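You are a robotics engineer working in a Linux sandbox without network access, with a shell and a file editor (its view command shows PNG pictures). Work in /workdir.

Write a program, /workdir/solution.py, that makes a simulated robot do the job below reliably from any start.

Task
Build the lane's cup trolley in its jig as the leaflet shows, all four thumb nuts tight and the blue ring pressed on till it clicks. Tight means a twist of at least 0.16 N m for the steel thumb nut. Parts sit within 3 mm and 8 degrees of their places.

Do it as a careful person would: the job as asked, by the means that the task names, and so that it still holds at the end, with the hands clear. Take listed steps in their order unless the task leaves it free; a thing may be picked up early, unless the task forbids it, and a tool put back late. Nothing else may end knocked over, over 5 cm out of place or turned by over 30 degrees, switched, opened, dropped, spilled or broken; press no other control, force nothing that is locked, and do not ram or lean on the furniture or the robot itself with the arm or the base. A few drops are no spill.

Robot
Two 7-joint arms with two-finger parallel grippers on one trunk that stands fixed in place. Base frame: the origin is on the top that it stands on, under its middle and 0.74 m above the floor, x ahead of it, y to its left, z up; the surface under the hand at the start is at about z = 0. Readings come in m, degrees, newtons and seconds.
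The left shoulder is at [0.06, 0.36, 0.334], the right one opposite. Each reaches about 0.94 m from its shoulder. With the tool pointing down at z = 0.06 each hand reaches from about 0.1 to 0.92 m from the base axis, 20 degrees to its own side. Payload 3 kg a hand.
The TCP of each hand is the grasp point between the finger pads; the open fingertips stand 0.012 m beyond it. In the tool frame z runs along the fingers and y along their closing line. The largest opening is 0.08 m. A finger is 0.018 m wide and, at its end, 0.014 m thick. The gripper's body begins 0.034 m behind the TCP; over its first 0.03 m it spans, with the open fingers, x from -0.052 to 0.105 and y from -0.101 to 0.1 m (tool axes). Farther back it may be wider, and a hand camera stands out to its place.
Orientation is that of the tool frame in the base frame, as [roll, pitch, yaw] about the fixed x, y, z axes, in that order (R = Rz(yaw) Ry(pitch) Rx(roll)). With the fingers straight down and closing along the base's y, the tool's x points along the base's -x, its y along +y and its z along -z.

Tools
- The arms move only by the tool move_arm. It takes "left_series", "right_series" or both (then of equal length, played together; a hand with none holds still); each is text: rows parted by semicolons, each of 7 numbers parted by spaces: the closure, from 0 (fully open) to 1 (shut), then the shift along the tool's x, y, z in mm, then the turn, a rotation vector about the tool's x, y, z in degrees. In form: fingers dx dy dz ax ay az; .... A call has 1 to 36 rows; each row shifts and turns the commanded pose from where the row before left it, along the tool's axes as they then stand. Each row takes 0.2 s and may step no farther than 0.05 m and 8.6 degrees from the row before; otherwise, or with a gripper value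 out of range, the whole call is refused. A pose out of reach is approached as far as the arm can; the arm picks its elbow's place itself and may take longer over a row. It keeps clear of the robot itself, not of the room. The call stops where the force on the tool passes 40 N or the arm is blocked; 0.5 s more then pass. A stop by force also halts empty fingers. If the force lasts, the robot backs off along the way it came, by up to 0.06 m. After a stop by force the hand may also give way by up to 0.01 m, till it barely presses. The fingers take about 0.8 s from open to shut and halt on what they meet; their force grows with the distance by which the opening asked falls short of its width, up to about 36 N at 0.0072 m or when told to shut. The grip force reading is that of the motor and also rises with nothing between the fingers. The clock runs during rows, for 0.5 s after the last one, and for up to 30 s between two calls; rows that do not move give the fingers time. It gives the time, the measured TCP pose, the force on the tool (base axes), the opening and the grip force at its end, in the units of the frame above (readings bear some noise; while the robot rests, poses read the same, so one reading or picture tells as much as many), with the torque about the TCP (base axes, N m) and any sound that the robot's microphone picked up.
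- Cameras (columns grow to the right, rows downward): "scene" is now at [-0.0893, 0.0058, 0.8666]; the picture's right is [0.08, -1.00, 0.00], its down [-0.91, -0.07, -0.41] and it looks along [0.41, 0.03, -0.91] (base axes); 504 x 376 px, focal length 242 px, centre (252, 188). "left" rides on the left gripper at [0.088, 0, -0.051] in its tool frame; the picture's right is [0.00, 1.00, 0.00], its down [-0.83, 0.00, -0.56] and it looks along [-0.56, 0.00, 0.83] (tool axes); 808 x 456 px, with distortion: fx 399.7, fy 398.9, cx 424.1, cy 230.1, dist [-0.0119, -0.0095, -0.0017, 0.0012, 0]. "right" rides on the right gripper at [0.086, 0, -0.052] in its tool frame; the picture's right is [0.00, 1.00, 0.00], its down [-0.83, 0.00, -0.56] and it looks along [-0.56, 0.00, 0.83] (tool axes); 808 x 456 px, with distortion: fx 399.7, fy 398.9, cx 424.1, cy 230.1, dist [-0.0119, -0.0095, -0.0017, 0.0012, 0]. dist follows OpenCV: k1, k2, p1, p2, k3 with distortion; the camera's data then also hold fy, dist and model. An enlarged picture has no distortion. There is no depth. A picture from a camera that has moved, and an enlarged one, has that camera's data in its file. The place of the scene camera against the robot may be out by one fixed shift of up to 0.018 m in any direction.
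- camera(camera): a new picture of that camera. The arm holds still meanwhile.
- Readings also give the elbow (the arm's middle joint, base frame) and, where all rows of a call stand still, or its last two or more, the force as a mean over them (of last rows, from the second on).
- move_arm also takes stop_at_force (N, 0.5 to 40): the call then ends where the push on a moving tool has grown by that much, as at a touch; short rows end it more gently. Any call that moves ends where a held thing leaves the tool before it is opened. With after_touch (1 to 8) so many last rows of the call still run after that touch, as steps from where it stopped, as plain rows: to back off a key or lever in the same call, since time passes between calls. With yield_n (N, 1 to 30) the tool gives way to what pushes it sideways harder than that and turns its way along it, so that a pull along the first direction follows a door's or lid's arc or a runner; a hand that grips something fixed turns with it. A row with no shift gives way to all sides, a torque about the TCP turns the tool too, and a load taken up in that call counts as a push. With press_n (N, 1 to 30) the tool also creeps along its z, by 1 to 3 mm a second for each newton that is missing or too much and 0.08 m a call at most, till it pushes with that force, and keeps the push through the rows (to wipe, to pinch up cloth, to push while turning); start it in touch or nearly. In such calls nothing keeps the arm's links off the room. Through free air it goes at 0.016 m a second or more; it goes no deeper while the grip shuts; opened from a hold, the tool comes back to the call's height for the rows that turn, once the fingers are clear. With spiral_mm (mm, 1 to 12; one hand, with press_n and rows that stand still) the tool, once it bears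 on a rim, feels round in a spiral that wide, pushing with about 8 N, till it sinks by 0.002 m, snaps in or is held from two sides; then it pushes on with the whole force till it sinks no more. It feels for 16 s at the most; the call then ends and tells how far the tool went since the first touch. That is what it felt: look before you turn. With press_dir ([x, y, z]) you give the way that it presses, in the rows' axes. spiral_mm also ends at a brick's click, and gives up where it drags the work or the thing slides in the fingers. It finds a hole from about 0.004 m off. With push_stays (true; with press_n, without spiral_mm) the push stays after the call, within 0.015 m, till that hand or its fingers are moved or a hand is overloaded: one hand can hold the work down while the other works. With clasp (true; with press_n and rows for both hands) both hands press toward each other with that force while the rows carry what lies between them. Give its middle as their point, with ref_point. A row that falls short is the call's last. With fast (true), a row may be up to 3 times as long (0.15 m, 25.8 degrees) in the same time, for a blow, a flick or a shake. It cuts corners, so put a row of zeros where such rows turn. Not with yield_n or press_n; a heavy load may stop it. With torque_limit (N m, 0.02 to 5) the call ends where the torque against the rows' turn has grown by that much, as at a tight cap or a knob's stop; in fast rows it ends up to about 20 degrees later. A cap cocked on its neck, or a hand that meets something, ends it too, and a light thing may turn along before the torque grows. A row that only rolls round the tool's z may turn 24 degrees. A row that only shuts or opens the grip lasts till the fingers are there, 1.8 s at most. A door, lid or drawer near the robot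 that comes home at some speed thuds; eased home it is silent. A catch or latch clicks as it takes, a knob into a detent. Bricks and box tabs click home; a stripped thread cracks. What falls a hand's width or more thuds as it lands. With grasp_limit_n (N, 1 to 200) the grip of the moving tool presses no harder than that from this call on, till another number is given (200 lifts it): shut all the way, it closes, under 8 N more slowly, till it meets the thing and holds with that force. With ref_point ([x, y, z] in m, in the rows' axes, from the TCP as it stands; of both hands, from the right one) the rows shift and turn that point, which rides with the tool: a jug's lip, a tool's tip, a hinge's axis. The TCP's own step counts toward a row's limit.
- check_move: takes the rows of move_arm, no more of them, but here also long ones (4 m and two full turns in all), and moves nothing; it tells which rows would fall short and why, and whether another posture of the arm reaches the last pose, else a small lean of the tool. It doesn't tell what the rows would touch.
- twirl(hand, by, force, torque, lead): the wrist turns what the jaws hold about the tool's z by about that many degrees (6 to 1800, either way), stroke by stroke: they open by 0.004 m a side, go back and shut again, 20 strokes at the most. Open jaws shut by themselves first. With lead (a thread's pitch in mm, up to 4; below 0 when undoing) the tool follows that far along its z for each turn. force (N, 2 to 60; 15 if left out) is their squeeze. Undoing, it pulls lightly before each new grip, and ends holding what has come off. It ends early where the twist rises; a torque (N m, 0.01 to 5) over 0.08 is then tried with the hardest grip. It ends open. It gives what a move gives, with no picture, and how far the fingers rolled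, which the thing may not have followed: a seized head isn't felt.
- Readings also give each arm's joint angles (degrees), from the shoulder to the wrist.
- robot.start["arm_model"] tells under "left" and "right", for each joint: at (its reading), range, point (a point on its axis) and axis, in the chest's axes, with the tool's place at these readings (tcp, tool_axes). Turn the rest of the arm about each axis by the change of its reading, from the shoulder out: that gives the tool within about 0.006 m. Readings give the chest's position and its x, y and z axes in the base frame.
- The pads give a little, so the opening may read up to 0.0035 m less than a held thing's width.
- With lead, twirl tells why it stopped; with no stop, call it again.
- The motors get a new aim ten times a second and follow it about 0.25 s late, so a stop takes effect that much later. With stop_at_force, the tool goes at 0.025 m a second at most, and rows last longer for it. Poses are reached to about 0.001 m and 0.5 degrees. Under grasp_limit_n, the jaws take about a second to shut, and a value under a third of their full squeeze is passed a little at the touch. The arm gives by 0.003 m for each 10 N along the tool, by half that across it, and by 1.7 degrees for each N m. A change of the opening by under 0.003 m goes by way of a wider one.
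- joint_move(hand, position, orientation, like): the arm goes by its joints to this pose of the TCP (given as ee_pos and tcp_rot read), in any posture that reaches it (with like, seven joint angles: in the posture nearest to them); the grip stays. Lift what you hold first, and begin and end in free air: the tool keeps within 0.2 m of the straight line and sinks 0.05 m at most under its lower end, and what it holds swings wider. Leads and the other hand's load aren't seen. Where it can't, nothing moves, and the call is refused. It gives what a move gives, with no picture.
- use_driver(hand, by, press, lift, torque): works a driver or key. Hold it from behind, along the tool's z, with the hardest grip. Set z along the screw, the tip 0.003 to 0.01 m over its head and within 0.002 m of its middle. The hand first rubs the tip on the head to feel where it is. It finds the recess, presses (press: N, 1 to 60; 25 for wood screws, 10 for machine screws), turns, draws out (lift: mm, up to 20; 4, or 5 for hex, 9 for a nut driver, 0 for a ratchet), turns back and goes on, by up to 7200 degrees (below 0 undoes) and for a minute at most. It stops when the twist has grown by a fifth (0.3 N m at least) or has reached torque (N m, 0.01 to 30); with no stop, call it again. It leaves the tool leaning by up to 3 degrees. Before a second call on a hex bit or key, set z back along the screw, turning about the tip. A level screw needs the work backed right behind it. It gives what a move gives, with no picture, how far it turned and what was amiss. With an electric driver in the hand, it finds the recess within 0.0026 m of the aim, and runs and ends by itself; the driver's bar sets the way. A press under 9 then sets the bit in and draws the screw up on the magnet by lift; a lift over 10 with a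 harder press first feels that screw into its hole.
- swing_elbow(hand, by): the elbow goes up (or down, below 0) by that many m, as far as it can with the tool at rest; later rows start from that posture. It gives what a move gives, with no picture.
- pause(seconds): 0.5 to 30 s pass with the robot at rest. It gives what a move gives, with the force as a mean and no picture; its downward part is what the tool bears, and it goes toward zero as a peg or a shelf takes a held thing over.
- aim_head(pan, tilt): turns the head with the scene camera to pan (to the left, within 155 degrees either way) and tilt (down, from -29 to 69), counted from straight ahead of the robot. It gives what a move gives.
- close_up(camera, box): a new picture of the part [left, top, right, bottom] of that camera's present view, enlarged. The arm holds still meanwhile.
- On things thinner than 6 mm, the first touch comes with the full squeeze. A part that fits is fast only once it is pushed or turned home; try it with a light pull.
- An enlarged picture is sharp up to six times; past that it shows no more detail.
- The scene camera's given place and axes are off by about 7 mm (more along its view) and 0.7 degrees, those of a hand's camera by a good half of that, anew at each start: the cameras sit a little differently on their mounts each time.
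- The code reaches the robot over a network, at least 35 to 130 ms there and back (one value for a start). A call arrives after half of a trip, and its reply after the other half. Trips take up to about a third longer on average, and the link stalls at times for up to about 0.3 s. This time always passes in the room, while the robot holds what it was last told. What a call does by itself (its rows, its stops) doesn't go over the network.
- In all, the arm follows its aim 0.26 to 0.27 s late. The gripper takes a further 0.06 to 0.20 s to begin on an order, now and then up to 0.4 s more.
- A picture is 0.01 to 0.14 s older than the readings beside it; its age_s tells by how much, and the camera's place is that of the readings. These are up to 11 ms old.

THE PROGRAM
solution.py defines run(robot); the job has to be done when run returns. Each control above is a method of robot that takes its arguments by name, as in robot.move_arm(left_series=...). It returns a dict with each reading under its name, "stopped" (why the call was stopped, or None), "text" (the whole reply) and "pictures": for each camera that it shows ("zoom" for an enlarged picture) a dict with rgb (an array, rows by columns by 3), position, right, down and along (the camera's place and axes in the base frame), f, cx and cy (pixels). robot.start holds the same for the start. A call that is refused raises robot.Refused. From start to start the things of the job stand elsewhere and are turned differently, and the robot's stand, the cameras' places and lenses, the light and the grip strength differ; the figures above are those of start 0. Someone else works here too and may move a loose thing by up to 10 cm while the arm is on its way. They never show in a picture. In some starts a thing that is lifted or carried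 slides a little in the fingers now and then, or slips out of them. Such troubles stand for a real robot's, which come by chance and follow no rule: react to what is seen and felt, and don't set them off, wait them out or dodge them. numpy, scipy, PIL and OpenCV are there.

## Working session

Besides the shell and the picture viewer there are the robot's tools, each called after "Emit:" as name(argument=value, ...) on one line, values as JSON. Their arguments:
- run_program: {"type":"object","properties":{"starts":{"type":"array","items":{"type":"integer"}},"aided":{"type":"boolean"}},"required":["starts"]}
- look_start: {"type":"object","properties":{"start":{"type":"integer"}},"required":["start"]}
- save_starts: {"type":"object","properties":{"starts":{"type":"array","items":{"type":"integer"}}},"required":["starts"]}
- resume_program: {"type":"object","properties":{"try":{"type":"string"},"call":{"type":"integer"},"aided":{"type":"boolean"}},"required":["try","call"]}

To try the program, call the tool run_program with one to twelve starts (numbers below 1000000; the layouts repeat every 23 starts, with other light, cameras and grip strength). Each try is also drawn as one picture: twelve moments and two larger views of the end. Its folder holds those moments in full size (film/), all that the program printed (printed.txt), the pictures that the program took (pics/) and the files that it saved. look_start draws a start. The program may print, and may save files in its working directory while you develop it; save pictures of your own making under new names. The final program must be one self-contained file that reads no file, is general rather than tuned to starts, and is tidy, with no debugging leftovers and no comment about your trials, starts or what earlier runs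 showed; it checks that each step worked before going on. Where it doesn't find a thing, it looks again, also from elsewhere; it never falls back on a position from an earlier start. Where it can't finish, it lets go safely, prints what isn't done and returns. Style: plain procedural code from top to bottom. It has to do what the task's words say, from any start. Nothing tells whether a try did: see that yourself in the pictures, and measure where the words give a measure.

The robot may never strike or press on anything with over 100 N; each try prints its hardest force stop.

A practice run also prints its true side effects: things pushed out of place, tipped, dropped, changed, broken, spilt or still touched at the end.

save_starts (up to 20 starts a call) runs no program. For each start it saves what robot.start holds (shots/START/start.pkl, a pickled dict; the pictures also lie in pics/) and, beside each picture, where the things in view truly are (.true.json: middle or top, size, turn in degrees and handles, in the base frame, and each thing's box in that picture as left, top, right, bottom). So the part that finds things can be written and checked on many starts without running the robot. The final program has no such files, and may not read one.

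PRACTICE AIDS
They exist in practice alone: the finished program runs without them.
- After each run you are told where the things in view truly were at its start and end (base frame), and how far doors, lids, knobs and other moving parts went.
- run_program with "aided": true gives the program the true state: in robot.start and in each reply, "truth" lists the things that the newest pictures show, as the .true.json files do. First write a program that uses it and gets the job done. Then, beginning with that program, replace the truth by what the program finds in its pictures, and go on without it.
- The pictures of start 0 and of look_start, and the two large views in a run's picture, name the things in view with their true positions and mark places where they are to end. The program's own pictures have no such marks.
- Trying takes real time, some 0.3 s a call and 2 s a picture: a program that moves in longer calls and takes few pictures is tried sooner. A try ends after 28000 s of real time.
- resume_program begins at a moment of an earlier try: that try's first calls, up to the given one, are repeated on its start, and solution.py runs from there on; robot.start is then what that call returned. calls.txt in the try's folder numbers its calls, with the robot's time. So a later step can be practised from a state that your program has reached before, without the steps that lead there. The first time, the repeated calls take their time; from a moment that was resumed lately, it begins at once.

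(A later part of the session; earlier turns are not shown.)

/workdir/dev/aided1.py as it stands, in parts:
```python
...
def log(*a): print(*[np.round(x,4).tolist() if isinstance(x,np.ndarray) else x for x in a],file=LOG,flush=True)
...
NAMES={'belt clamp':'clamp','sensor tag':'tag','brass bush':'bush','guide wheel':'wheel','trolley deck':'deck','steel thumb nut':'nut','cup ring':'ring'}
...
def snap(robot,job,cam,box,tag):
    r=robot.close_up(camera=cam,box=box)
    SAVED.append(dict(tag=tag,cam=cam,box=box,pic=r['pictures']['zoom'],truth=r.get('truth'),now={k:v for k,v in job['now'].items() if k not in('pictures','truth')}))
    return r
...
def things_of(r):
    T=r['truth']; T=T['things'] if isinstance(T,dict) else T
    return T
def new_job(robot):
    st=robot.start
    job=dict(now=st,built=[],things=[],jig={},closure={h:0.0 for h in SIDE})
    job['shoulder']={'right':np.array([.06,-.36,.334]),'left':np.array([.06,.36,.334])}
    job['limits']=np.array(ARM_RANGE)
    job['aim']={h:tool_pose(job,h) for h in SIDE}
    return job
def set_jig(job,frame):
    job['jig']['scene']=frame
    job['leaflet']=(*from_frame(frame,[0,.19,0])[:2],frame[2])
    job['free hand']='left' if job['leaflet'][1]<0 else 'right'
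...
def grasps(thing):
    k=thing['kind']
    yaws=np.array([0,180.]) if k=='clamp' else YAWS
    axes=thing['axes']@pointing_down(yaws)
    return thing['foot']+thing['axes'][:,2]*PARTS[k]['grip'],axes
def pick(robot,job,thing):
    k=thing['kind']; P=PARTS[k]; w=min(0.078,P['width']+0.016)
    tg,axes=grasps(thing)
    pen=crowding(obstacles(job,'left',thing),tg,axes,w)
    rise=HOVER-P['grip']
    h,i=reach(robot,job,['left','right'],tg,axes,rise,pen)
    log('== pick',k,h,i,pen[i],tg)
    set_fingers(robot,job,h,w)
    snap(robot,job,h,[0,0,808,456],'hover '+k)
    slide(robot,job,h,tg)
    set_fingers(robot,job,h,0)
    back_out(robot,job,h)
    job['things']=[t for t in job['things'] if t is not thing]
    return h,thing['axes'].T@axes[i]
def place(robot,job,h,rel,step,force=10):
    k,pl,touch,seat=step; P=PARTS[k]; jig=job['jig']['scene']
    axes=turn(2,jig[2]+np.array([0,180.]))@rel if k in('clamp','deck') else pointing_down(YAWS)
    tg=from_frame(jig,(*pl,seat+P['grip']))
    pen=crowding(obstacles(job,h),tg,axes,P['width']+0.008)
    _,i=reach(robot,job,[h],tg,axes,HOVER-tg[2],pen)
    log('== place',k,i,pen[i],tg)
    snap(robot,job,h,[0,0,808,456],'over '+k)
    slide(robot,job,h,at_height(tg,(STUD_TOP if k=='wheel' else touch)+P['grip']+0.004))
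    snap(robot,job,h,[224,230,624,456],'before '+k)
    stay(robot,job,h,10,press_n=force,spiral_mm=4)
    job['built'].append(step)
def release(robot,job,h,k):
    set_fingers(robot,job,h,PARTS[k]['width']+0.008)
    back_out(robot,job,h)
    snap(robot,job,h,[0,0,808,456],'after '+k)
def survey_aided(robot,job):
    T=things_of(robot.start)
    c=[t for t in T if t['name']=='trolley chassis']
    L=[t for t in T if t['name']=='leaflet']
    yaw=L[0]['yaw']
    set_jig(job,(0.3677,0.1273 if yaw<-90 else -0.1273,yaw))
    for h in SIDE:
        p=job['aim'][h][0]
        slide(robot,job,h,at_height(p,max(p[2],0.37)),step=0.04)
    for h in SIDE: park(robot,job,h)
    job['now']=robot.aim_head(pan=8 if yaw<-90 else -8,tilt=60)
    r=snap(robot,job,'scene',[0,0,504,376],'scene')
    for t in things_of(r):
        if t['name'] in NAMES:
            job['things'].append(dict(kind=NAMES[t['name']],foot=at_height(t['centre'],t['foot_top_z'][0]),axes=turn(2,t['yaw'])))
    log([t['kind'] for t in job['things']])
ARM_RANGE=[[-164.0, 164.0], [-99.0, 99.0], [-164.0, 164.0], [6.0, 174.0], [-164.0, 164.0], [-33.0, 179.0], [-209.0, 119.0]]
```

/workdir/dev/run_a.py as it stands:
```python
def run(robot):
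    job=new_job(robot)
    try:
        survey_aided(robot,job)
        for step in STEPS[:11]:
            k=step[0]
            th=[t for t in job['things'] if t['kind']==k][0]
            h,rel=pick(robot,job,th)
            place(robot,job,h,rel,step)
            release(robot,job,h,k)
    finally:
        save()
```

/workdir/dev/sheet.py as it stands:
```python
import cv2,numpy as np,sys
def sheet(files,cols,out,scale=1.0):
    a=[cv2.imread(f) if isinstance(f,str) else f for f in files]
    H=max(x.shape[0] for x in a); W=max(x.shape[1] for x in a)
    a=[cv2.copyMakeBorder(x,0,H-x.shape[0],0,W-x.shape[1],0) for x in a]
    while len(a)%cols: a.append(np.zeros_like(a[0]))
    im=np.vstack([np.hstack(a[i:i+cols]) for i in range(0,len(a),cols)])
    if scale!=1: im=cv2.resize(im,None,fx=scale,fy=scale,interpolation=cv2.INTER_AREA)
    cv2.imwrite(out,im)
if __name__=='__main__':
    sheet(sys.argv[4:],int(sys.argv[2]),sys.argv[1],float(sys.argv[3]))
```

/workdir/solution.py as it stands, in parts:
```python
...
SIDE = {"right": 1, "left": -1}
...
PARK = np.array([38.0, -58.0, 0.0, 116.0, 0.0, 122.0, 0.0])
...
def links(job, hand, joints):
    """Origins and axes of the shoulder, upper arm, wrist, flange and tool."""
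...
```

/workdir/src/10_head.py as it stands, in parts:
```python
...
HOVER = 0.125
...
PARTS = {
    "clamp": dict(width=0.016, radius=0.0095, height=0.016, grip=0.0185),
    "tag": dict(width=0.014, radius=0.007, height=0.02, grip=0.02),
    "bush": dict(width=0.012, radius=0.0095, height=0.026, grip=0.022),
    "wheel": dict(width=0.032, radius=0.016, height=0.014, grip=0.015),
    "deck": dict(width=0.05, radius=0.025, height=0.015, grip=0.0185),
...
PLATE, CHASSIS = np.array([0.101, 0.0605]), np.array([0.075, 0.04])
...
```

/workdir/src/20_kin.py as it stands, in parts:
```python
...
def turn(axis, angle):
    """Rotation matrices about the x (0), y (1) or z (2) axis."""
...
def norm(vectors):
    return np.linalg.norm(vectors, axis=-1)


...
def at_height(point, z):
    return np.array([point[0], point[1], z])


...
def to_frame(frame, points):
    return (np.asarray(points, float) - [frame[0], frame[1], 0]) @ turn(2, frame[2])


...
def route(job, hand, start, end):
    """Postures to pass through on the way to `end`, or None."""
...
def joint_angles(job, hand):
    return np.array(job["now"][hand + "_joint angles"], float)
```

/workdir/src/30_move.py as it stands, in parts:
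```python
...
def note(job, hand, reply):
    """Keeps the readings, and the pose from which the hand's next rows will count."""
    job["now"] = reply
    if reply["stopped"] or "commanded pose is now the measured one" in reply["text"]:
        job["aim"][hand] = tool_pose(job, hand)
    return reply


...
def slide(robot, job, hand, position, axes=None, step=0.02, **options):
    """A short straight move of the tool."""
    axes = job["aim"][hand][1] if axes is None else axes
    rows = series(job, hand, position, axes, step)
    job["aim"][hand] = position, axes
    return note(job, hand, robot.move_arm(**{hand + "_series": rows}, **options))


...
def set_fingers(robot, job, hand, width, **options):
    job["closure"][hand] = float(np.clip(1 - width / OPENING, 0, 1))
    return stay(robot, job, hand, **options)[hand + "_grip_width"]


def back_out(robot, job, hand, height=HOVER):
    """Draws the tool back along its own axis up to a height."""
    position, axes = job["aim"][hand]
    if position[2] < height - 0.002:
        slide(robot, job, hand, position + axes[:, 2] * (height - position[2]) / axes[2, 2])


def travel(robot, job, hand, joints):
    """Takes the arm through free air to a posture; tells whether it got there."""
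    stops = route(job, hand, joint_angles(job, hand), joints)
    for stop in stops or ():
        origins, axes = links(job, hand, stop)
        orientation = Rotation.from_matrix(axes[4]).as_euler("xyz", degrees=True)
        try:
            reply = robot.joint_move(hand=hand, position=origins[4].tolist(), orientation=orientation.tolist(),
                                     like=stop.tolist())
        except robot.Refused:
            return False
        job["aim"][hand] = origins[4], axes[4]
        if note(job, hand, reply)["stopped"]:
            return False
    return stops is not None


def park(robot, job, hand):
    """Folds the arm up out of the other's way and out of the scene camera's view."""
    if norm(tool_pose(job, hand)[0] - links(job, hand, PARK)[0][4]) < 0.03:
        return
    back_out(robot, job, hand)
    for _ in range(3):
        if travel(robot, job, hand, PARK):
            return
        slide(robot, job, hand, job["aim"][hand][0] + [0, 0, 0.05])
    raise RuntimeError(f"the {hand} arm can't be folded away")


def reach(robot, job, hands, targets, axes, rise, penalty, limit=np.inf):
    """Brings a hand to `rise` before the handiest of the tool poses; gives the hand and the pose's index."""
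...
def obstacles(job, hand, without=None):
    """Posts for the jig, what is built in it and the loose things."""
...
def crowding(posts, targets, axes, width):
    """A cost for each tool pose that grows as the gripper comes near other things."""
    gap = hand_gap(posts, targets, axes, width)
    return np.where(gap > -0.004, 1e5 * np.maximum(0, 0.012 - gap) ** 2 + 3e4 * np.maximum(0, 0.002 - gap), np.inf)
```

Emit:
run_program(starts=[0], aided=true)

```text
start 0: the program crashed; ended at 9 s after 9 calls; force stops 0; side effects: none; picture: runs/011_start0/film.png
truly, at the start (base frame, m): brass bush middle [0.585, 0.338, 0.013], turned -147.0 degrees; guide wheel middle [0.514, 0.218, 0.007], turned 15.0 degrees; guide wheel middle [0.286, 0.39, 0.007], turned -33.0 degrees; brass bush middle [0.595, 0.255, 0.013], turned -30.0 degrees; guide wheel middle [0.389, 0.324, 0.007], turned -100.0 degrees; guide wheel middle [0.555, 0.398, 0.007], turned -110.0 degrees; belt clamp middle [0.489, 0.301, 0.008], turned 120.0 degrees; sensor tag middle [0.509, 0.127, 0.01], turned -87.0 degrees; trolley deck middle [0.303, -0.076, 0.018], turned -115.0 degrees; steel thumb nut middle [0.075, 0.105, 0.007], turned -80.0 degrees; steel thumb nut middle [0.196, 0.062, 0.007], turned 2.0 degrees; steel thumb nut middle [0.262, 0.033, 0.007], turned -58.0 degrees; cup ring middle [0.198, 0.277, 0.011], turned 103.0 degrees; leaflet middle [0.572, -0.077, 0.133], turned -135.0 degrees; trolley chassis middle [0.368, 0.127, 0.034], turned -135.0 degrees
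truly, at the end (base frame, m): brass bush middle [0.585, 0.338, 0.013], turned -147.0 degrees; guide wheel middle [0.514, 0.218, 0.007], turned 15.0 degrees; brass bush middle [0.363, 0.232, 0.013], turned -42.0 degrees; guide wheel middle [0.286, 0.39, 0.007], turned -33.0 degrees; brass bush middle [0.595, 0.255, 0.013], turned -30.0 degrees; guide wheel middle [0.389, 0.324, 0.007], turned -100.0 degrees; brass bush middle [0.312, 0.334, 0.013], turned 52.0 degrees; guide wheel middle [0.555, 0.398, 0.007], turned -110.0 degrees; belt clamp middle [0.489, 0.301, 0.008], turned 120.0 degrees; sensor tag middle [0.509, 0.127, 0.01], turned -87.0 degrees; trolley deck middle [0.303, -0.076, 0.018], turned -115.0 degrees; steel thumb nut middle [0.075, 0.105, 0.007], turned -80.0 degrees; steel thumb nut middle [0.196, 0.062, 0.007], turned 2.0 degrees; steel thumb nut middle [0.436, -0.002, 0.007], turned -12.0 degrees; steel thumb nut middle [0.262, 0.033, 0.007], turned -58.0 degrees; cup ring middle [0.198, 0.277, 0.011], turned 103.0 degrees
Traceback (most recent call last):
  File "solution.py", line 513, in run
    survey_aided(robot,job)
    ~~~~~~~~~~~~^^^^^^^^^^^
  File "solution.py", line 502, in survey_aided
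    for h in SIDE: park(robot,job,h)
                   ~~~~^^^^^^^^^^^^^
  File "solution.py", line 357, in park
    raise RuntimeError(f"the {hand} arm can't be folded away")
RuntimeError: the left arm can't be folded away
```

```bash
cd /workdir && cut -c1-260 runs/011_start0/log.txt; cat runs/011_start0/calls.txt; python3 - <<'E'
exec(open('solution.py').read().split('import pickle')[0])
import pickle
st=pickle.load(open('shots/0/start.pkl','rb'))
job=dict(shoulder={'right':np.array([.06,-.36,.334]),'left':np.array([.06,.36,.334])},limits=np.array(st['arm_model']['left']['range']))
for h in SIDE: print(links(job,h,np.array(st[h+'_joint angles']))[0][4],st[h+'_ee_pos'],links(job,h,PARK)[0][4])
E
```

```text
  t 1.2 r [0.5729, 0.0915, 0.3711] [180.0, 0.0, -180.0] F [0.4, 0.1, -0.3] T [0.01, 0.0, -0.02] w 0.0797 0.0 q [38, 24, 5, 80, -2, 76, 42] 
  t 2.0 l [0.4442, 0.5272, 0.3695] [-180.0, 0.0, 180.0] F [0.0, -0.2, 0.4] T [0.0, -0.03, -0.01] w 0.0801 0.0 q [-22, -24, -1, 138, 0, 66, -23] 
  t 5.1 r [0.1748, -0.2705, 0.6376] [179.9, 0.0, -141.8] F [0.1, -0.3, -0.4] T [0.04, -0.01, 0.01] w 0.0797 0.0 q [37, -58, 0, 116, 0, 122, -1] 
  t 6.3 l [0.444, 0.526, 0.4206] [-180.0, 0.0, 180.0] F [1.0, 0.1, 0.0] T [0.0, 0.0, -0.01] w 0.0801 0.1 q [-22, -26, -1, 132, 0, 74, -23] 
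  t 7.5 l [0.4434, 0.5277, 0.4711] [-180.0, 0.0, 180.0] F [0.2, -0.2, -0.7] T [0.0, 0.01, 0.02] w 0.0801 0.0 q [-22, -26, -1, 124, -1, 81, -23] 
  t 8.7 l [0.4434, 0.5272, 0.5216] [-180.0, 0.0, 180.0] F [0.3, -0.4, 0.4] T [0.0, -0.01, -0.02] w 0.0801 0.1 q [-22, -24, -2, 116, -1, 88, -23] 
1 1.2 s move_arm
2 2.0 s move_arm
3 5.1 s joint_move
4 6.3 s move_arm
5 7.5 s move_arm
6 8.7 s move_arm
[0.57322261 0.09179424 0.27751776] [0.5728, 0.092, 0.2777] [ 0.17478738 -0.27031827  0.63787142]
[0.44445952 0.52622573 0.35290909] [0.444, 0.5264, 0.3531] [0.17478738 0.27031827 0.63787142]
```

```bash
cd /workdir && cat >> dev/aided1.py <<'E'
class Spy:
    def __init__(s,r): s.r=r; s.Refused=r.Refused; s.start=r.start
    def __getattr__(s,n):
        f=getattr(s.r,n)
        def g(**k):
            try: return f(**k)
            except s.r.Refused as e:
                log('REFUSED',n,{a:(np.round(v,3).tolist() if isinstance(v,list) else str(v)[:60]) for a,v in k.items()},str(e)[:400]); raise
        return g
E
sed -i 's/^def run(robot):/def run(robot):\n    robot=Spy(robot)/' dev/run_a.py; cat src/10_head.py src/20_kin.py src/30_move.py dev/aided1.py dev/run_a.py > solution.py
```

```text
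(no output)
```

Emit:
run_program(starts=[0], aided=true)

```text
start 0: the program crashed; ended at 9 s after 9 calls; force stops 0; side effects: none; picture: runs/012_start0/film.png
truly, at the start (base frame, m): brass bush middle [0.585, 0.338, 0.013], turned -147.0 degrees; guide wheel middle [0.514, 0.218, 0.007], turned 15.0 degrees; guide wheel middle [0.286, 0.39, 0.007], turned -33.0 degrees; brass bush middle [0.595, 0.255, 0.013], turned -30.0 degrees; guide wheel middle [0.389, 0.324, 0.007], turned -100.0 degrees; guide wheel middle [0.555, 0.398, 0.007], turned -110.0 degrees; belt clamp middle [0.489, 0.301, 0.008], turned 120.0 degrees; sensor tag middle [0.509, 0.127, 0.01], turned -87.0 degrees; trolley deck middle [0.303, -0.076, 0.018], turned -115.0 degrees; steel thumb nut middle [0.075, 0.105, 0.007], turned -80.0 degrees; steel thumb nut middle [0.196, 0.062, 0.007], turned 2.0 degrees; steel thumb nut middle [0.262, 0.033, 0.007], turned -58.0 degrees; cup ring middle [0.198, 0.277, 0.011], turned 103.0 degrees; leaflet middle [0.572, -0.077, 0.133], turned -135.0 degrees; trolley chassis middle [0.368, 0.127, 0.034], turned -135.0 degrees
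truly, at the end (base frame, m): brass bush middle [0.585, 0.338, 0.013], turned -147.0 degrees; guide wheel middle [0.514, 0.218, 0.007], turned 15.0 degrees; brass bush middle [0.363, 0.232, 0.013], turned -42.0 degrees; guide wheel middle [0.286, 0.39, 0.007], turned -33.0 degrees; brass bush middle [0.595, 0.255, 0.013], turned -30.0 degrees; guide wheel middle [0.389, 0.324, 0.007], turned -100.0 degrees; brass bush middle [0.312, 0.334, 0.013], turned 52.0 degrees; guide wheel middle [0.555, 0.398, 0.007], turned -110.0 degrees; belt clamp middle [0.489, 0.301, 0.008], turned 120.0 degrees; sensor tag middle [0.509, 0.127, 0.01], turned -87.0 degrees; trolley deck middle [0.303, -0.076, 0.018], turned -115.0 degrees; steel thumb nut middle [0.075, 0.105, 0.007], turned -80.0 degrees; steel thumb nut middle [0.196, 0.062, 0.007], turned 2.0 degrees; steel thumb nut middle [0.436, -0.002, 0.007], turned -12.0 degrees; steel thumb nut middle [0.262, 0.033, 0.007], turned -58.0 degrees; cup ring middle [0.198, 0.277, 0.011], turned 103.0 degrees
Traceback (most recent call last):
  File "solution.py", line 523, in run
    survey_aided(robot,job)
    ~~~~~~~~~~~~^^^^^^^^^^^
  File "solution.py", line 502, in survey_aided
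    for h in SIDE: park(robot,job,h)
                   ~~~~^^^^^^^^^^^^^
  File "solution.py", line 357, in park
    raise RuntimeError(f"the {hand} arm can't be folded away")
RuntimeError: the left arm can't be folded away
```

```bash
cd /workdir && grep REF runs/012_start0/log.txt | head -2
```

```text
REFUSED joint_move {'hand': 'left', 'position': [0.175, 0.27, 0.638], 'orientation': [180.0, 0.0, 142.0], 'like': [38.0, -58.0, 0.0, 116.0, 0.0, 122.0, 0.0]} it found no way there; nothing moved
REFUSED joint_move {'hand': 'left', 'position': [0.175, 0.27, 0.638], 'orientation': [180.0, 0.0, 142.0], 'like': [38.0, -58.0, 0.0, 116.0, 0.0, 122.0, 0.0]} it found no way there; nothing moved
```

```bash
cd /workdir && grep -h -i "refus\|no way\|nothing moved" runs/009_start0/log.txt runs/008_start0/log.txt 2>/dev/null | cut -c1-250 | sort | uniq -c | head -5; cat > dev/run_b.py <<'E'
def run(robot):
    robot=Spy(robot)
    job=new_job(robot)
    set_jig(job,(0.3677,0.1273,-135))
    for h in SIDE:
        p=job['aim'][h][0]
        slide(robot,job,h,at_height(p,max(p[2],0.37)),step=0.04)
    def tr(h,q):
        log('try',h,q); log(travel(robot,job,h,np.array(q,float)))
    q0=joint_angles(job,'left')
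    tr('left',PARK)
    tr('left',q0)
    tr('right',PARK)
    tr('left',(q0+PARK)/2)
    tr('left',PARK)
    tr('left',[20,-58,0,116,0,122,0])
    tr('left',[30,-58,0,116,0,122,0])
    tr('left',[38,-50,0,116,0,114,0])
    tr('left',PARK)
    robot.camera(camera='scene')
E
cat src/10_head.py src/20_kin.py src/30_move.py dev/aided1.py dev/run_b.py > solution.py
```

```text
      9   refused it found no way there; nothing moved
```

Emit:
run_program(starts=[0])

```text
start 0: the program ran to its end; ended at 14 s after 12 calls; force stops 0; side effects: none; picture: runs/013_start0/film.png
truly, at the start (base frame, m): brass bush middle [0.585, 0.338, 0.013], turned -147.0 degrees; guide wheel middle [0.514, 0.218, 0.007], turned 15.0 degrees; guide wheel middle [0.286, 0.39, 0.007], turned -33.0 degrees; brass bush middle [0.595, 0.255, 0.013], turned -30.0 degrees; guide wheel middle [0.389, 0.324, 0.007], turned -100.0 degrees; guide wheel middle [0.555, 0.398, 0.007], turned -110.0 degrees; belt clamp middle [0.489, 0.301, 0.008], turned 120.0 degrees; sensor tag middle [0.509, 0.127, 0.01], turned -87.0 degrees; trolley deck middle [0.303, -0.076, 0.018], turned -115.0 degrees; steel thumb nut middle [0.075, 0.105, 0.007], turned -80.0 degrees; steel thumb nut middle [0.196, 0.062, 0.007], turned 2.0 degrees; steel thumb nut middle [0.262, 0.033, 0.007], turned -58.0 degrees; cup ring middle [0.198, 0.277, 0.011], turned 103.0 degrees; leaflet middle [0.572, -0.077, 0.133], turned -135.0 degrees; trolley chassis middle [0.368, 0.127, 0.034], turned -135.0 degrees
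truly, at the end (base frame, m): brass bush middle [0.585, 0.338, 0.013], turned -147.0 degrees; guide wheel middle [0.514, 0.218, 0.007], turned 15.0 degrees; brass bush middle [0.363, 0.232, 0.013], turned -42.0 degrees; guide wheel middle [0.286, 0.39, 0.007], turned -33.0 degrees; brass bush middle [0.595, 0.255, 0.013], turned -30.0 degrees; guide wheel middle [0.389, 0.324, 0.007], turned -100.0 degrees; brass bush middle [0.312, 0.334, 0.013], turned 52.0 degrees; guide wheel middle [0.555, 0.398, 0.007], turned -110.0 degrees; belt clamp middle [0.489, 0.301, 0.008], turned 120.0 degrees; sensor tag middle [0.509, 0.127, 0.01], turned -87.0 degrees; trolley deck middle [0.303, -0.076, 0.018], turned -115.0 degrees; steel thumb nut middle [0.075, 0.105, 0.007], turned -80.0 degrees; steel thumb nut middle [0.196, 0.062, 0.007], turned 2.0 degrees; steel thumb nut middle [0.436, -0.002, 0.007], turned -12.0 degrees; steel thumb nut middle [0.262, 0.033, 0.007], turned -58.0 degrees; cup ring middle [0.198, 0.277, 0.011], turned 103.0 degrees
```

```bash
cd /workdir && cut -c1-220 runs/013_start0/log.txt
```

```text
  t 1.2 r [0.5731, 0.0913, 0.3707] [180.0, 0.0, -180.0] F [0.4, 0.0, -0.5] T [0.01, 0.0, -0.02] w 0.0797 0.0 q [38, 24, 5, 80, -2, 76, 42] 
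  t 2.0 l [0.4445, 0.5269, 0.3699] [-180.0, 0.1, 180.0] F [0.1, -0.2, 0.4] T [0.0, -0.02, -0.01] w 0.0801 0.0 q [-22, -24, -1, 138, 0, 66, -23] 
try left [38.0, -58.0, 0.0, 116.0, 0.0, 122.0, 0.0]
REFUSED joint_move {'hand': 'left', 'position': [0.175, 0.27, 0.638], 'orientation': [180.0, 0.0, 142.0], 'like': [38.0, -58.0, 0.0, 116.0, 0.0, 122.0, 0.0]} it found no way there; nothing moved
False
try left [-22.4, -24.1, -1.0, 137.9, -0.4, 66.2, -23.1]
  t 2.8 l [0.4443, 0.5272, 0.3695] [-180.0, 0.0, 180.0] F [0.9, 0.6, -0.1] T [0.01, -0.01, 0.01] w 0.0801 0.0 q [-22, -24, -1, 138, 0, 66, -23] 
True
try right [38.0, -58.0, 0.0, 116.0, 0.0, 122.0, 0.0]
  t 5.9 r [0.1745, -0.2705, 0.6377] [179.9, 0.1, -141.8] F [-0.1, 0.5, -0.3] T [-0.02, -0.02, 0.01] w 0.0797 0.0 q [37, -58, 0, 116, 0, 122, -1] 
True
try left [7.8, -41.05, -0.5, 126.95, -0.2, 94.1, -11.55]
  t 7.5 l [0.3776, 0.3205, 0.5292] [-180.0, 0.2, 161.1] F [0.4, -0.1, -0.9] T [0.01, 0.02, 0.03] w 0.0801 0.0 q [8, -41, 0, 127, 0, 94, -12] 
True
try left [38.0, -58.0, 0.0, 116.0, 0.0, 122.0, 0.0]
  t 9.1 l [0.175, 0.2708, 0.6382] [179.9, 0.1, 142.1] F [0.4, -0.4, 0.7] T [0.0, 0.0, -0.02] w 0.0801 0.1 q [37, -58, 0, 116, 0, 122, -1] 
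True
try left [20, -58, 0, 116, 0, 122, 0]
  t 10.4 l [0.1972, 0.3101, 0.6381] [-179.6, -0.1, 160.1] F [0.2, -0.5, 0.1] T [0.01, 0.05, -0.01] w 0.0801 0.1 q [19, -58, 0, 116, 0, 122, 0] 
True
try left [30, -58, 0, 116, 0, 122, 0]
  t 11.5 l [0.1864, 0.2869, 0.6381] [-180.0, -0.1, 150.1] F [-0.6, -0.2, 0.2] T [0.0, 0.0, 0.01] w 0.0801 0.0 q [30, -58, 0, 116, 0, 122, 0] 
True
try left [38, -50, 0, 116, 0, 114, 0]
  t 12.6 l [0.2308, 0.2269, 0.6245] [180.0, -0.2, 142.1] F [0.2, 0.8, -0.7] T [0.0, -0.03, -0.03] w 0.0801 0.0 q [37, -50, 0, 116, 0, 114, -1] 
True
try left [38.0, -58.0, 0.0, 116.0, 0.0, 122.0, 0.0]
  t 13.6 l [0.1749, 0.2707, 0.638] [-179.9, 0.1, 142.2] F [-0.2, -0.1, -0.3] T [0.0, 0.0, -0.03] w 0.0801 0.0 q [37, -58, 0, 116, 0, 122, -1] 
True
```

```bash
cd /workdir && python3 - <<'E'
s=open('src/30_move.py').read()
a=s.index('def travel('); b=s.index('def park(')
s=s[:a]+'''def swing(robot, job, hand, joints, splits=2):
    """One leg by the joints, taken in halves if the robot won't take it whole; tells whether it got there."""
    origins, axes = links(job, hand, joints)
    orientation = Rotation.from_matrix(axes[4]).as_euler("xyz", degrees=True)
    try:
        reply = robot.joint_move(hand=hand, position=origins[4].tolist(), orientation=orientation.tolist(),
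                                 like=joints.tolist())
    except robot.Refused:
        return (splits > 0 and swing(robot, job, hand, (joint_angles(job, hand) + joints) / 2, splits - 1)
                and swing(robot, job, hand, joints, splits - 1))
    job["aim"][hand] = origins[4], axes[4]
    return not note(job, hand, reply)["stopped"]


def travel(robot, job, hand, joints):
    """Takes the arm through free air to a posture; tells whether it got there."""
    stops = route(job, hand, joint_angles(job, hand), joints)
    return stops is not None and all(swing(robot, job, hand, stop) for stop in stops)


'''+s[b:]
open('src/30_move.py','w').write(s)
E
cat src/10_head.py src/20_kin.py src/30_move.py dev/aided1.py dev/run_a.py > solution.py
```

```text
(no output)
```

Emit:
run_program(starts=[0], aided=true)

```text
start 0: the program crashed; ended at 95 s after 72 calls; force stops 1, the hardest at 40 N; side effects: none; picture: runs/014_start0/film.png
truly, at the start (base frame, m): brass bush middle [0.585, 0.338, 0.013], turned -147.0 degrees; guide wheel middle [0.514, 0.218, 0.007], turned 15.0 degrees; guide wheel middle [0.286, 0.39, 0.007], turned -33.0 degrees; brass bush middle [0.595, 0.255, 0.013], turned -30.0 degrees; guide wheel middle [0.389, 0.324, 0.007], turned -100.0 degrees; guide wheel middle [0.555, 0.398, 0.007], turned -110.0 degrees; belt clamp middle [0.489, 0.301, 0.008], turned 120.0 degrees; sensor tag middle [0.509, 0.127, 0.01], turned -87.0 degrees; trolley deck middle [0.303, -0.076, 0.018], turned -115.0 degrees; steel thumb nut middle [0.075, 0.105, 0.007], turned -80.0 degrees; steel thumb nut middle [0.196, 0.062, 0.007], turned 2.0 degrees; steel thumb nut middle [0.262, 0.033, 0.007], turned -58.0 degrees; cup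 ring middle [0.198, 0.277, 0.011], turned 103.0 degrees; leaflet middle [0.572, -0.077, 0.133], turned -135.0 degrees; trolley chassis middle [0.368, 0.127, 0.034], turned -135.0 degrees
truly, at the end (base frame, m): brass bush middle [0.427, 0.147, 0.029], turned -180.0 degrees; guide wheel middle [0.514, 0.218, 0.007], turned 15.0 degrees; brass bush middle [0.363, 0.232, 0.013], turned -42.0 degrees; guide wheel middle [0.286, 0.39, 0.007], turned -33.0 degrees; brass bush middle [0.348, 0.067, 0.029], turned -82.0 degrees; guide wheel middle [0.389, 0.324, 0.007], turned -100.0 degrees; guide wheel middle [0.555, 0.398, 0.007], turned -110.0 degrees; belt clamp middle [0.562, 0.253, 0.008], turned 120.0 degrees; sensor tag middle [0.35, 0.144, 0.026], turned -135.0 degrees; trolley deck middle [0.303, -0.076, 0.018], turned -115.0 degrees; steel thumb nut middle [0.075, 0.105, 0.007], turned -80.0 degrees; steel thumb nut middle [0.196, 0.062, 0.007], turned 2.0 degrees; steel thumb nut middle [0.436, -0.002, 0.007], turned -12.0 degrees; steel thumb nut middle [0.262, 0.033, 0.007], turned -58.0 degrees; cup ring middle [0.198, 0.277, 0.011], turned 103.0 degrees; trolley chassis middle [0.367, 0.127, 0.034], turned -135.0 degrees
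Traceback (most recent call last):
  File "solution.py", line 529, in run
    th=[t for t in job['things'] if t['kind']==k][0]
       ~~~~~~~~~~~~~~~~~~~~~~~~~~~~~~~~~~~~~~~~~~^^^
IndexError: list index out of range
```

```bash
cd /workdir; cut -c1-330 runs/014_start0/log.txt | sed 's/ T \[[^]]*\]//' | sed -n '4,32p'; cat > dev/show.py <<'E'
import sys,pickle,cv2,numpy as np
sys.path.insert(0,'dev')
from sheet import sheet
S=pickle.load(open(sys.argv[1]+'/saved.pkl','rb'))
if len(sys.argv)==2:
    print([(i,s['tag']) for i,s in enumerate(S)])
else:
    ims=[]
    for i in map(int,sys.argv[4:]):
        im=cv2.imdecode(S[i]['pic']['rgb'],1)[...,::-1].copy(); cv2.putText(im,f"{i} {S[i]['tag']}",(5,22),0,0.8,(0,255,255),2); ims.append(im)
    sheet(ims,int(sys.argv[2]),'/tmp/v.png',float(sys.argv[3]))
E
python3 dev/show.py runs/014_start0; python3 dev/show.py runs/014_start0 3 0.6 0 1 2 5 6 7 9 10 11
```

```text
REFUSED joint_move {'hand': 'left', 'position': [0.175, 0.27, 0.638], 'orientation': [180.0, 0.0, 142.0], 'like': [38.0, -58.0, 0.0, 116.0, 0.0, 122.0, 0.0]} it found no way there; nothing moved
  t 6.7 l [0.3769, 0.3207, 0.529] [180.0, 0.2, 161.0] F [0.1, -0.9, 0.3] w 0.0801 0.1 q [8, -41, 0, 127, 0, 94, -12] 
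  t 8.3 l [0.1749, 0.2705, 0.6377] [179.9, 0.0, 141.9] F [-0.2, -0.2, 0.7] w 0.0801 0.0 q [37, -58, 0, 116, 0, 122, -1] 
['bush', 'wheel', 'wheel', 'bush', 'wheel', 'wheel', 'clamp', 'tag', 'deck', 'nut', 'nut', 'nut', 'ring']
  t 12.5 l [0.4891, 0.3013, 0.1253] [-179.8, -0.1, 120.2] F [0.1, -0.4, -0.5] w 0.0801 0.0 q [3, 4, 5, 150, -1, 26, -52] 
== pick clamp left 1 0.0 [0.489, 0.301, 0.0185]
  t 13.8 l [0.4891, 0.3014, 0.1253] [-179.8, -0.1, 120.2] F [0.2, 0.4, 0.2] w 0.0321 0.1 q [3, 4, 5, 150, -1, 26, -51] 
  t 15.6 l [0.4877, 0.3011, 0.0174] [-179.8, -0.1, 120.2] F [-0.3, 0.2, 0.0] w 0.0321 0.1 q [2, 24, 4, 147, -9, 10, -45] 
  t 16.8 l [0.4882, 0.3012, 0.0176] [-179.8, -0.1, 120.2] F [-1.0, 0.4, 0.7] w 0.0 28.5 q [2, 24, 4, 147, -9, 10, -45] 
  t 18.5 l [0.4874, 0.3016, 0.1243] [-179.8, -0.1, 120.2] F [-0.2, 0.6, -0.5] w 0.0 27.7 q [-2, 4, 10, 150, -2, 26, -51] 
  t 20.4 l [0.3745, 0.1201, 0.125] [179.8, -0.1, 45.1] F [-0.6, -0.4, 0.9] w 0.0 28.0 q [11, -1, 26, 157, 1, 23, -98] 
== place clamp 1 0.0 [0.3748, 0.1202, 0.0345]
  t 21.9 l [0.3758, 0.12, 0.0502] [180.0, 0.0, 44.8] F [0.7, 0.1, -0.2] w 0.0 27.8 q [16, 15, 16, 154, -22, 12, -82] 
  t 27.1 l [0.3764, 0.1205, 0.0283] [-180.0, 0.0, 45.3] F [0.1, 0.6, 6.8] w 0.0 0.2 q [20, 20, 11, 153, -26, 8, -78] ['the left tool went since the first touch: [0.0014, -0.0001, 0.0]', 'stops so far: 1, the hardest at 40 N', 'stopped in row 10 (left hand): the force on the tool passed its limit at 40 N (the 
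  t 28.0 l [0.3774, 0.1199, 0.029] [-180.0, 0.0, 45.3] F [1.9, -0.8, 1.4] w 0.0238 0.1 q [20, 20, 11, 153, -26, 9, -78] ['stops so far: 1, the hardest at 40 N']
  t 29.6 l [0.3755, 0.1212, 0.1247] [-180.0, 0.1, 45.4] F [0.1, 0.0, -0.1] w 0.0241 0.1 q [8, -1, 29, 157, 1, 24, -98] ['stops so far: 1, the hardest at 40 N']
  t 31.7 l [0.5089, 0.1269, 0.1252] [180.0, 0.0, 3.0] F [1.3, 0.6, -0.1] w 0.0241 0.0 q [17, 14, 10, 136, -4, 30, -146] ['stops so far: 1, the hardest at 40 N']
== pick tag left 18 0.0 [0.509, 0.127, 0.02]
  t 32.7 l [0.5088, 0.1269, 0.1253] [180.0, 0.0, 3.1] F [-0.6, -0.1, -0.1] w 0.0299 0.0 q [17, 14, 10, 136, -4, 30, -146] ['stops so far: 1, the hardest at 40 N']
  t 34.5 l [0.5086, 0.1288, 0.0197] [180.0, 0.0, 3.1] F [-0.2, -0.3, -0.1] w 0.0299 0.1 q [19, 29, 6, 134, -10, 17, -142] ['stops so far: 1, the hardest at 40 N']
  t 35.7 l [0.5084, 0.1288, 0.0197] [180.0, 0.0, 3.1] F [-0.6, 0.5, 0.1] w 0.0126 36.2 q [19, 29, 6, 134, -10, 17, -142] ['stops so far: 1, the hardest at 40 N']
  t 37.5 l [0.5076, 0.1278, 0.1245] [180.0, 0.0, 3.1] F [0.6, 0.3, -0.4] w 0.0126 35.3 q [15, 14, 12, 137, -6, 30, -146] ['stops so far: 1, the hardest at 40 N']
  t 39.4 l [0.3493, 0.1449, 0.1247] [179.8, 0.1, -44.8] F [-1.0, 0.7, 0.6] w 0.0126 35.9 q [29, -6, 9, 163, 3, 22, -190] ['stops so far: 1, the hardest at 40 N']
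== place tag 9 0.0 [0.35, 0.145, 0.036]
  t 40.9 l [0.3493, 0.1454, 0.0453] [-179.9, 0.0, -44.8] F [0.1, 0.1, -0.1] w 0.0126 36.0 q [34, 12, 1, 161, -3, 6, -186] ['stops so far: 1, the hardest at 40 N']
  t 48.9 l [0.3509, 0.1428, 0.0374] [-179.9, -0.3, -44.8] F [-0.8, 1.4, 5.4] w 0.0126 35.8 q [34, 14, 1, 161, -5, 5, -184] ['the left tool went since the first touch: [0.0011, -0.0024, -0.005]', 'stops so far: 1, the hardest at 40 N', 'stopped in row 10 (left hand): it sank and bears again, or is held from 
  t 50.4 l [0.3509, 0.1428, 0.0374] [-179.9, -0.3, -44.8] F [0.8, 0.9, 1.0] w 0.0219 0.0 q [34, 14, 1, 161, -5, 5, -184] ['stops so far: 1, the hardest at 40 N']
  t 52.0 l [0.3506, 0.1424, 0.124] [-179.9, -0.4, -44.8] F [-0.3, 0.4, -0.4] w 0.0219 0.0 q [31, -5, 6, 163, 1, 22, -189] ['stops so far: 1, the hardest at 40 N']
  t 53.9 l [0.5851, 0.339, 0.1247] [-179.9, 0.1, -12.0] F [1.4, -0.2, 0.1] w 0.0219 0.0 q [-1, 16, 3, 132, -2, 32, -188] ['stops so far: 1, the hardest at 40 N']
[(0, 'scene'), (1, 'hover clamp'), (2, 'over clamp'), (3, 'before clamp'), (4, 'after clamp'), (5, 'hover tag'), (6, 'over tag'), (7, 'before tag'), (8, 'after tag'), (9, 'hover bush'), (10, 'over bush'), (11, 'before bush'), (12, 'after bush'), (13, 'hover bush'), (14, 'over bush'), (15, 'before bush'), (16, 'after bush')]
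```

View /tmp/v.png

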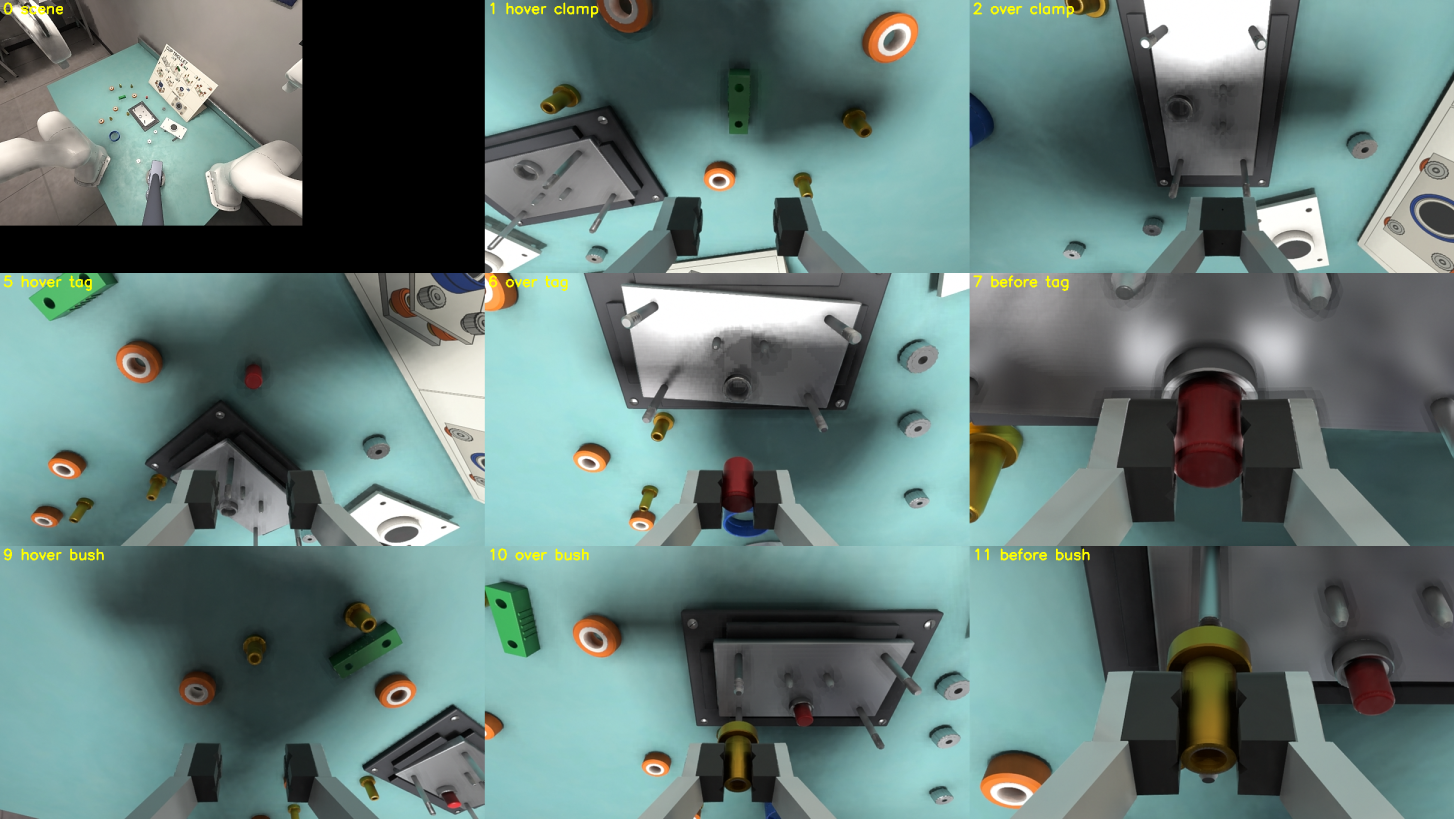

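```bash
cd /workdir
python3 - <<'E'
s=open('dev/aided1.py').read()
a=s.index('def pick('); b=s.index('def place(')
s=s[:a]+'''def update(job,r):
    for t in things_of(r):
        if t['name'] not in NAMES: continue
        new=dict(kind=NAMES[t['name']],foot=at_height(t['centre'],t['foot_top_z'][0]),axes=turn(2,t['yaw']))
        if (np.abs(to_frame(job['jig']['scene'],new['foot'])[:2])<PLATE).all(): continue
        old=[o for o in job['things'] if o['kind']==new['kind'] and (norm(o['foot']-new['foot'])<0.01 or o['kind'] in('clamp','tag','deck','ring'))]
        if old: old[0].update(new)
        else: job['things'].append(new)
def pick(robot,job,k):
    P=PARTS[k]; w=min(0.078,P['width']+0.016)
    for attempt in range(4):
        thing=min([t for t in job['things'] if t['kind']==k],key=lambda t:norm(t['foot']-[.45,.15,0]))
        tg,axes=grasps(thing)
        pen=crowding(obstacles(job,'left',thing),tg,axes,w)
        rise=HOVER-P['grip']
        h,i=reach(robot,job,['left','right'],tg,axes,rise,pen)
        log('== pick',k,h,i,pen[i],tg)
        set_fingers(robot,job,h,w)
        update(job,snap(robot,job,h,[0,0,808,456],'hover '+k))
        slide(robot,job,h,tg)
        got=set_fingers(robot,job,h,0)
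        if got>P['width']-0.004:
            back_out(robot,job,h)
            job['things']=[t for t in job['things'] if t is not thing]
            return h,thing['axes'].T@axes[i]
        set_fingers(robot,job,h,w)
        back_out(robot,job,h,0.18)
        job['things']=[t for t in job['things'] if t is not thing]
        update(job,snap(robot,job,h,[0,0,808,456],'missed '+k))
'''+s[b:]
s=s.replace('''    for t in things_of(r):
        if t['name'] in NAMES:
            job['things'].append(dict(kind=NAMES[t['name']],foot=at_height(t['centre'],t['foot_top_z'][0]),axes=turn(2,t['yaw'])))
''','''    update(job,r)
    for box in ([130,50,310,184],[130,150,310,284],[240,150,420,284]): update(job,snap(robot,job,'scene',box,'tile'))
''')
s=s.replace("    snap(robot,job,h,[0,0,808,456],'after '+k)","    update(job,snap(robot,job,h,[0,0,808,456],'after '+k))")
open('dev/aided1.py','w').write(s)
s=open('dev/run_a.py').read()
s=s.replace("            th=[t for t in job['things'] if t['kind']==k][0]\n","").replace("pick(robot,job,th)","pick(robot,job,k)")
open('dev/run_a.py','w').write(s)
E
cat src/10_head.py src/20_kin.py src/30_move.py dev/aided1.py dev/run_a.py > solution.py
```

```text
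(no output)
```

Emit:
run_program(starts=[0], aided=true)

```text
start 0: the program ran to its end; ended at 296 s after 198 calls; force stops 0; side effects: none; picture: runs/015_start0/film.png
truly, at the start (base frame, m): brass bush middle [0.585, 0.338, 0.013], turned -147.0 degrees; guide wheel middle [0.514, 0.218, 0.007], turned 15.0 degrees; guide wheel middle [0.286, 0.39, 0.007], turned -33.0 degrees; brass bush middle [0.595, 0.255, 0.013], turned -30.0 degrees; guide wheel middle [0.389, 0.324, 0.007], turned -100.0 degrees; guide wheel middle [0.555, 0.398, 0.007], turned -110.0 degrees; belt clamp middle [0.489, 0.301, 0.008], turned 120.0 degrees; sensor tag middle [0.509, 0.127, 0.01], turned -87.0 degrees; trolley deck middle [0.303, -0.076, 0.018], turned -115.0 degrees; steel thumb nut middle [0.075, 0.105, 0.007], turned -80.0 degrees; steel thumb nut middle [0.196, 0.062, 0.007], turned 2.0 degrees; steel thumb nut middle [0.262, 0.033, 0.007], turned -58.0 degrees; cup ring middle [0.198, 0.277, 0.011], turned 103.0 degrees; leaflet middle [0.572, -0.077, 0.133], turned -135.0 degrees; trolley chassis middle [0.368, 0.127, 0.034], turned -135.0 degrees
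truly, at the end (base frame, m): brass bush middle [0.308, 0.108, 0.029], turned 167.0 degrees; guide wheel middle [0.427, 0.146, 0.029], turned 15.0 degrees; guide wheel middle [0.308, 0.108, 0.029], turned 44.0 degrees; brass bush middle [0.348, 0.067, 0.029], turned -79.0 degrees; guide wheel middle [0.348, 0.066, 0.029], turned 180.0 degrees; brass bush middle [0.387, 0.188, 0.029], turned 21.0 degrees; guide wheel middle [0.387, 0.189, 0.029], turned -135.0 degrees; belt clamp middle [0.374, 0.12, 0.024], turned 45.0 degrees; sensor tag middle [0.351, 0.145, 0.026], turned -135.0 degrees; trolley deck middle [0.367, 0.128, 0.049], turned -135.0 degrees; steel thumb nut middle [0.075, 0.105, 0.007], turned -80.0 degrees; steel thumb nut middle [0.196, 0.062, 0.007], turned 2.0 degrees; steel thumb nut middle [0.436, -0.002, 0.007], turned -12.0 degrees; steel thumb nut middle [0.262, 0.033, 0.007], turned -58.0 degrees; cup ring middle [0.198, 0.277, 0.011], turned 103.0 degrees; trolley chassis middle [0.367, 0.128, 0.034], turned -135.0 degrees
```

```bash
cd /workdir; grep -A3 "== place" runs/015_start0/log.txt | grep -v "^--" | awk '/== place/{print; getline; getline; print}' | sed 's/ T \[[^]]*\]//; s/q \[[^]]*\]//; s/stopped in row 10 (left hand)://; s/the left tool went since the first touch://' | cut -c1-230;  python3 dev/show.py runs/015_start0 | tr -d "'" | cut -c1-1000; tail -4 runs/015_start0/calls.txt
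```

```text
== place clamp 1 0.0 [0.3748, 0.1202, 0.0345]
  t 30.6 l [0.3742, 0.1201, 0.0335] [-180.0, -0.1, 45.8] F [0.8, 1.2, 1.1] w 0.0148 35.7  [' [-0.0016, -0.0001, 0.0]', ' it sank and bears again, or is held from two sides; the commanded pose is now the measured one']
== place tag 9 0.0 [0.35, 0.145, 0.036]
  t 50.6 l [0.3512, 0.1453, 0.0355] [179.7, 0.2, -45.2] F [-0.8, -0.5, 2.0] w 0.0126 35.8  [' [0.0011, 0.0009, 0.0001]', ' it sank and bears again, or is held from two sides; the commanded pose is now the measured one']
== place bush 21 3.600000000000048 [0.4283, 0.1463, 0.038]
  t 75.8 l [0.4267, 0.1471, 0.0392] [180.0, 0.3, 134.8] F [1.2, 0.2, 0.5] w 0.011 35.2  [' [-0.0016, 0.0009, 0.0001]', ' it sank and bears again, or is held from two sides; the commanded pose is now the measured one']
== place bush 20 3.6000000000000583 [0.3487, 0.0667, 0.038]
  t 98.4 l [0.348, 0.0677, 0.038] [-179.9, -0.1, 119.9] F [-0.3, -0.5, -0.1] w 0.0105 36.0  [' [-0.0012, 0.0014, 0.0]', ' it sank and bears again, or is held from two sides; the commanded pose is now the measured one']
== place bush 3 3.600000000000048 [0.3867, 0.1879, 0.038]
  t 130.6 r [0.3862, 0.1856, 0.0381] [179.6, 0.8, -135.1] F [-0.7, 1.1, -0.2] w 0.0106 35.7  ['the right tool went since the first touch: [0.0, -0.0023, -0.0001]', 'stopped in row 10 (right hand): it sank and bears again, or is he
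== place bush 20 3.6000000000000583 [0.3071, 0.1083, 0.038]
  t 157.8 l [0.3074, 0.1096, 0.0382] [179.9, 0.3, 120.0] F [-0.2, -0.2, 2.4] w 0.0114 36.4  [' [-0.0003, 0.0023, 0.0]', ' it sank and bears again, or is held from two sides; the commanded pose is now the measured one']
== place wheel 23 0.22499999999999987 [0.4283, 0.1463, 0.036]
  t 180.8 l [0.4262, 0.1448, 0.0375] [180.0, 0.2, 165.2] F [-0.3, 0.5, -0.2] w 0.0309 35.6  [' [-0.0016, -0.0012, 0.0]', ' it sank and bears again, or is held from two sides; the commanded pose is now the measured one']
== place wheel 20 0.5514369844540755 [0.3487, 0.0667, 0.036]
  t 206.2 l [0.3486, 0.0645, 0.0369] [179.8, -0.2, 120.3] F [0.4, 0.7, 1.2] w 0.0308 36.1  [' [-0.0011, -0.0019, 0.0]', ' it sank and bears again, or is held from two sides; the commanded pose is now the measured one']
== place wheel 22 0.22499999999999987 [0.3867, 0.1879, 0.036]
  t 228.9 l [0.3864, 0.1895, 0.0367] [180.0, 0.2, 149.7] F [0.1, 0.7, 1.2] w 0.0303 36.1  [' [-0.0007, 0.0031, 0.0001]', ' it sank and bears again, or is held from two sides; the commanded pose is now the measured one']
== place wheel 20 0.22499999999999987 [0.3071, 0.1083, 0.036]
  t 260.6 l [0.3091, 0.1075, 0.0369] [-180.0, 0.0, 119.7] F [-1.4, 0.9, 0.7] w 0.0303 36.0  [' [0.0022, -0.002, 0.0]', ' it sank and bears again, or is held from two sides; the commanded pose is now the measured one']
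== place deck 0 0.0 [0.3677, 0.1273, 0.0605]
  t 293.0 l [0.367, 0.1278, 0.0593] [179.9, 0.1, 90.1] F [-0.7, 2.6, 9.7] w 0.0512 35.4  [' [-0.0012, 0.0005, -0.0002]']
[(0, scene), (1, tile), (2, tile), (3, tile), (4, hover clamp), (5, over clamp), (6, before clamp), (7, after clamp), (8, hover tag), (9, over tag), (10, before tag), (11, after tag), (12, hover bush), (13, over bush), (14, before bush), (15, after bush), (16, hover bush), (17, over bush), (18, before bush), (19, after bush), (20, hover bush), (21, over bush), (22, before bush), (23, after bush), (24, hover bush), (25, over bush), (26, before bush), (27, after bush), (28, hover wheel), (29, over wheel), (30, before wheel), (31, after wheel), (32, hover wheel), (33, over wheel), (34, before wheel), (35, after wheel), (36, hover wheel), (37, over wheel), (38, before wheel), (39, after wheel), (40, hover wheel), (41, over wheel), (42, before wheel), (43, after wheel), (44, hover deck), (45, over deck), (46, before deck), (47, after deck)]
191 293.0 s move_arm
192 294.8 s move_arm
193 296.0 s move_arm
194 296.0 s close_up
```

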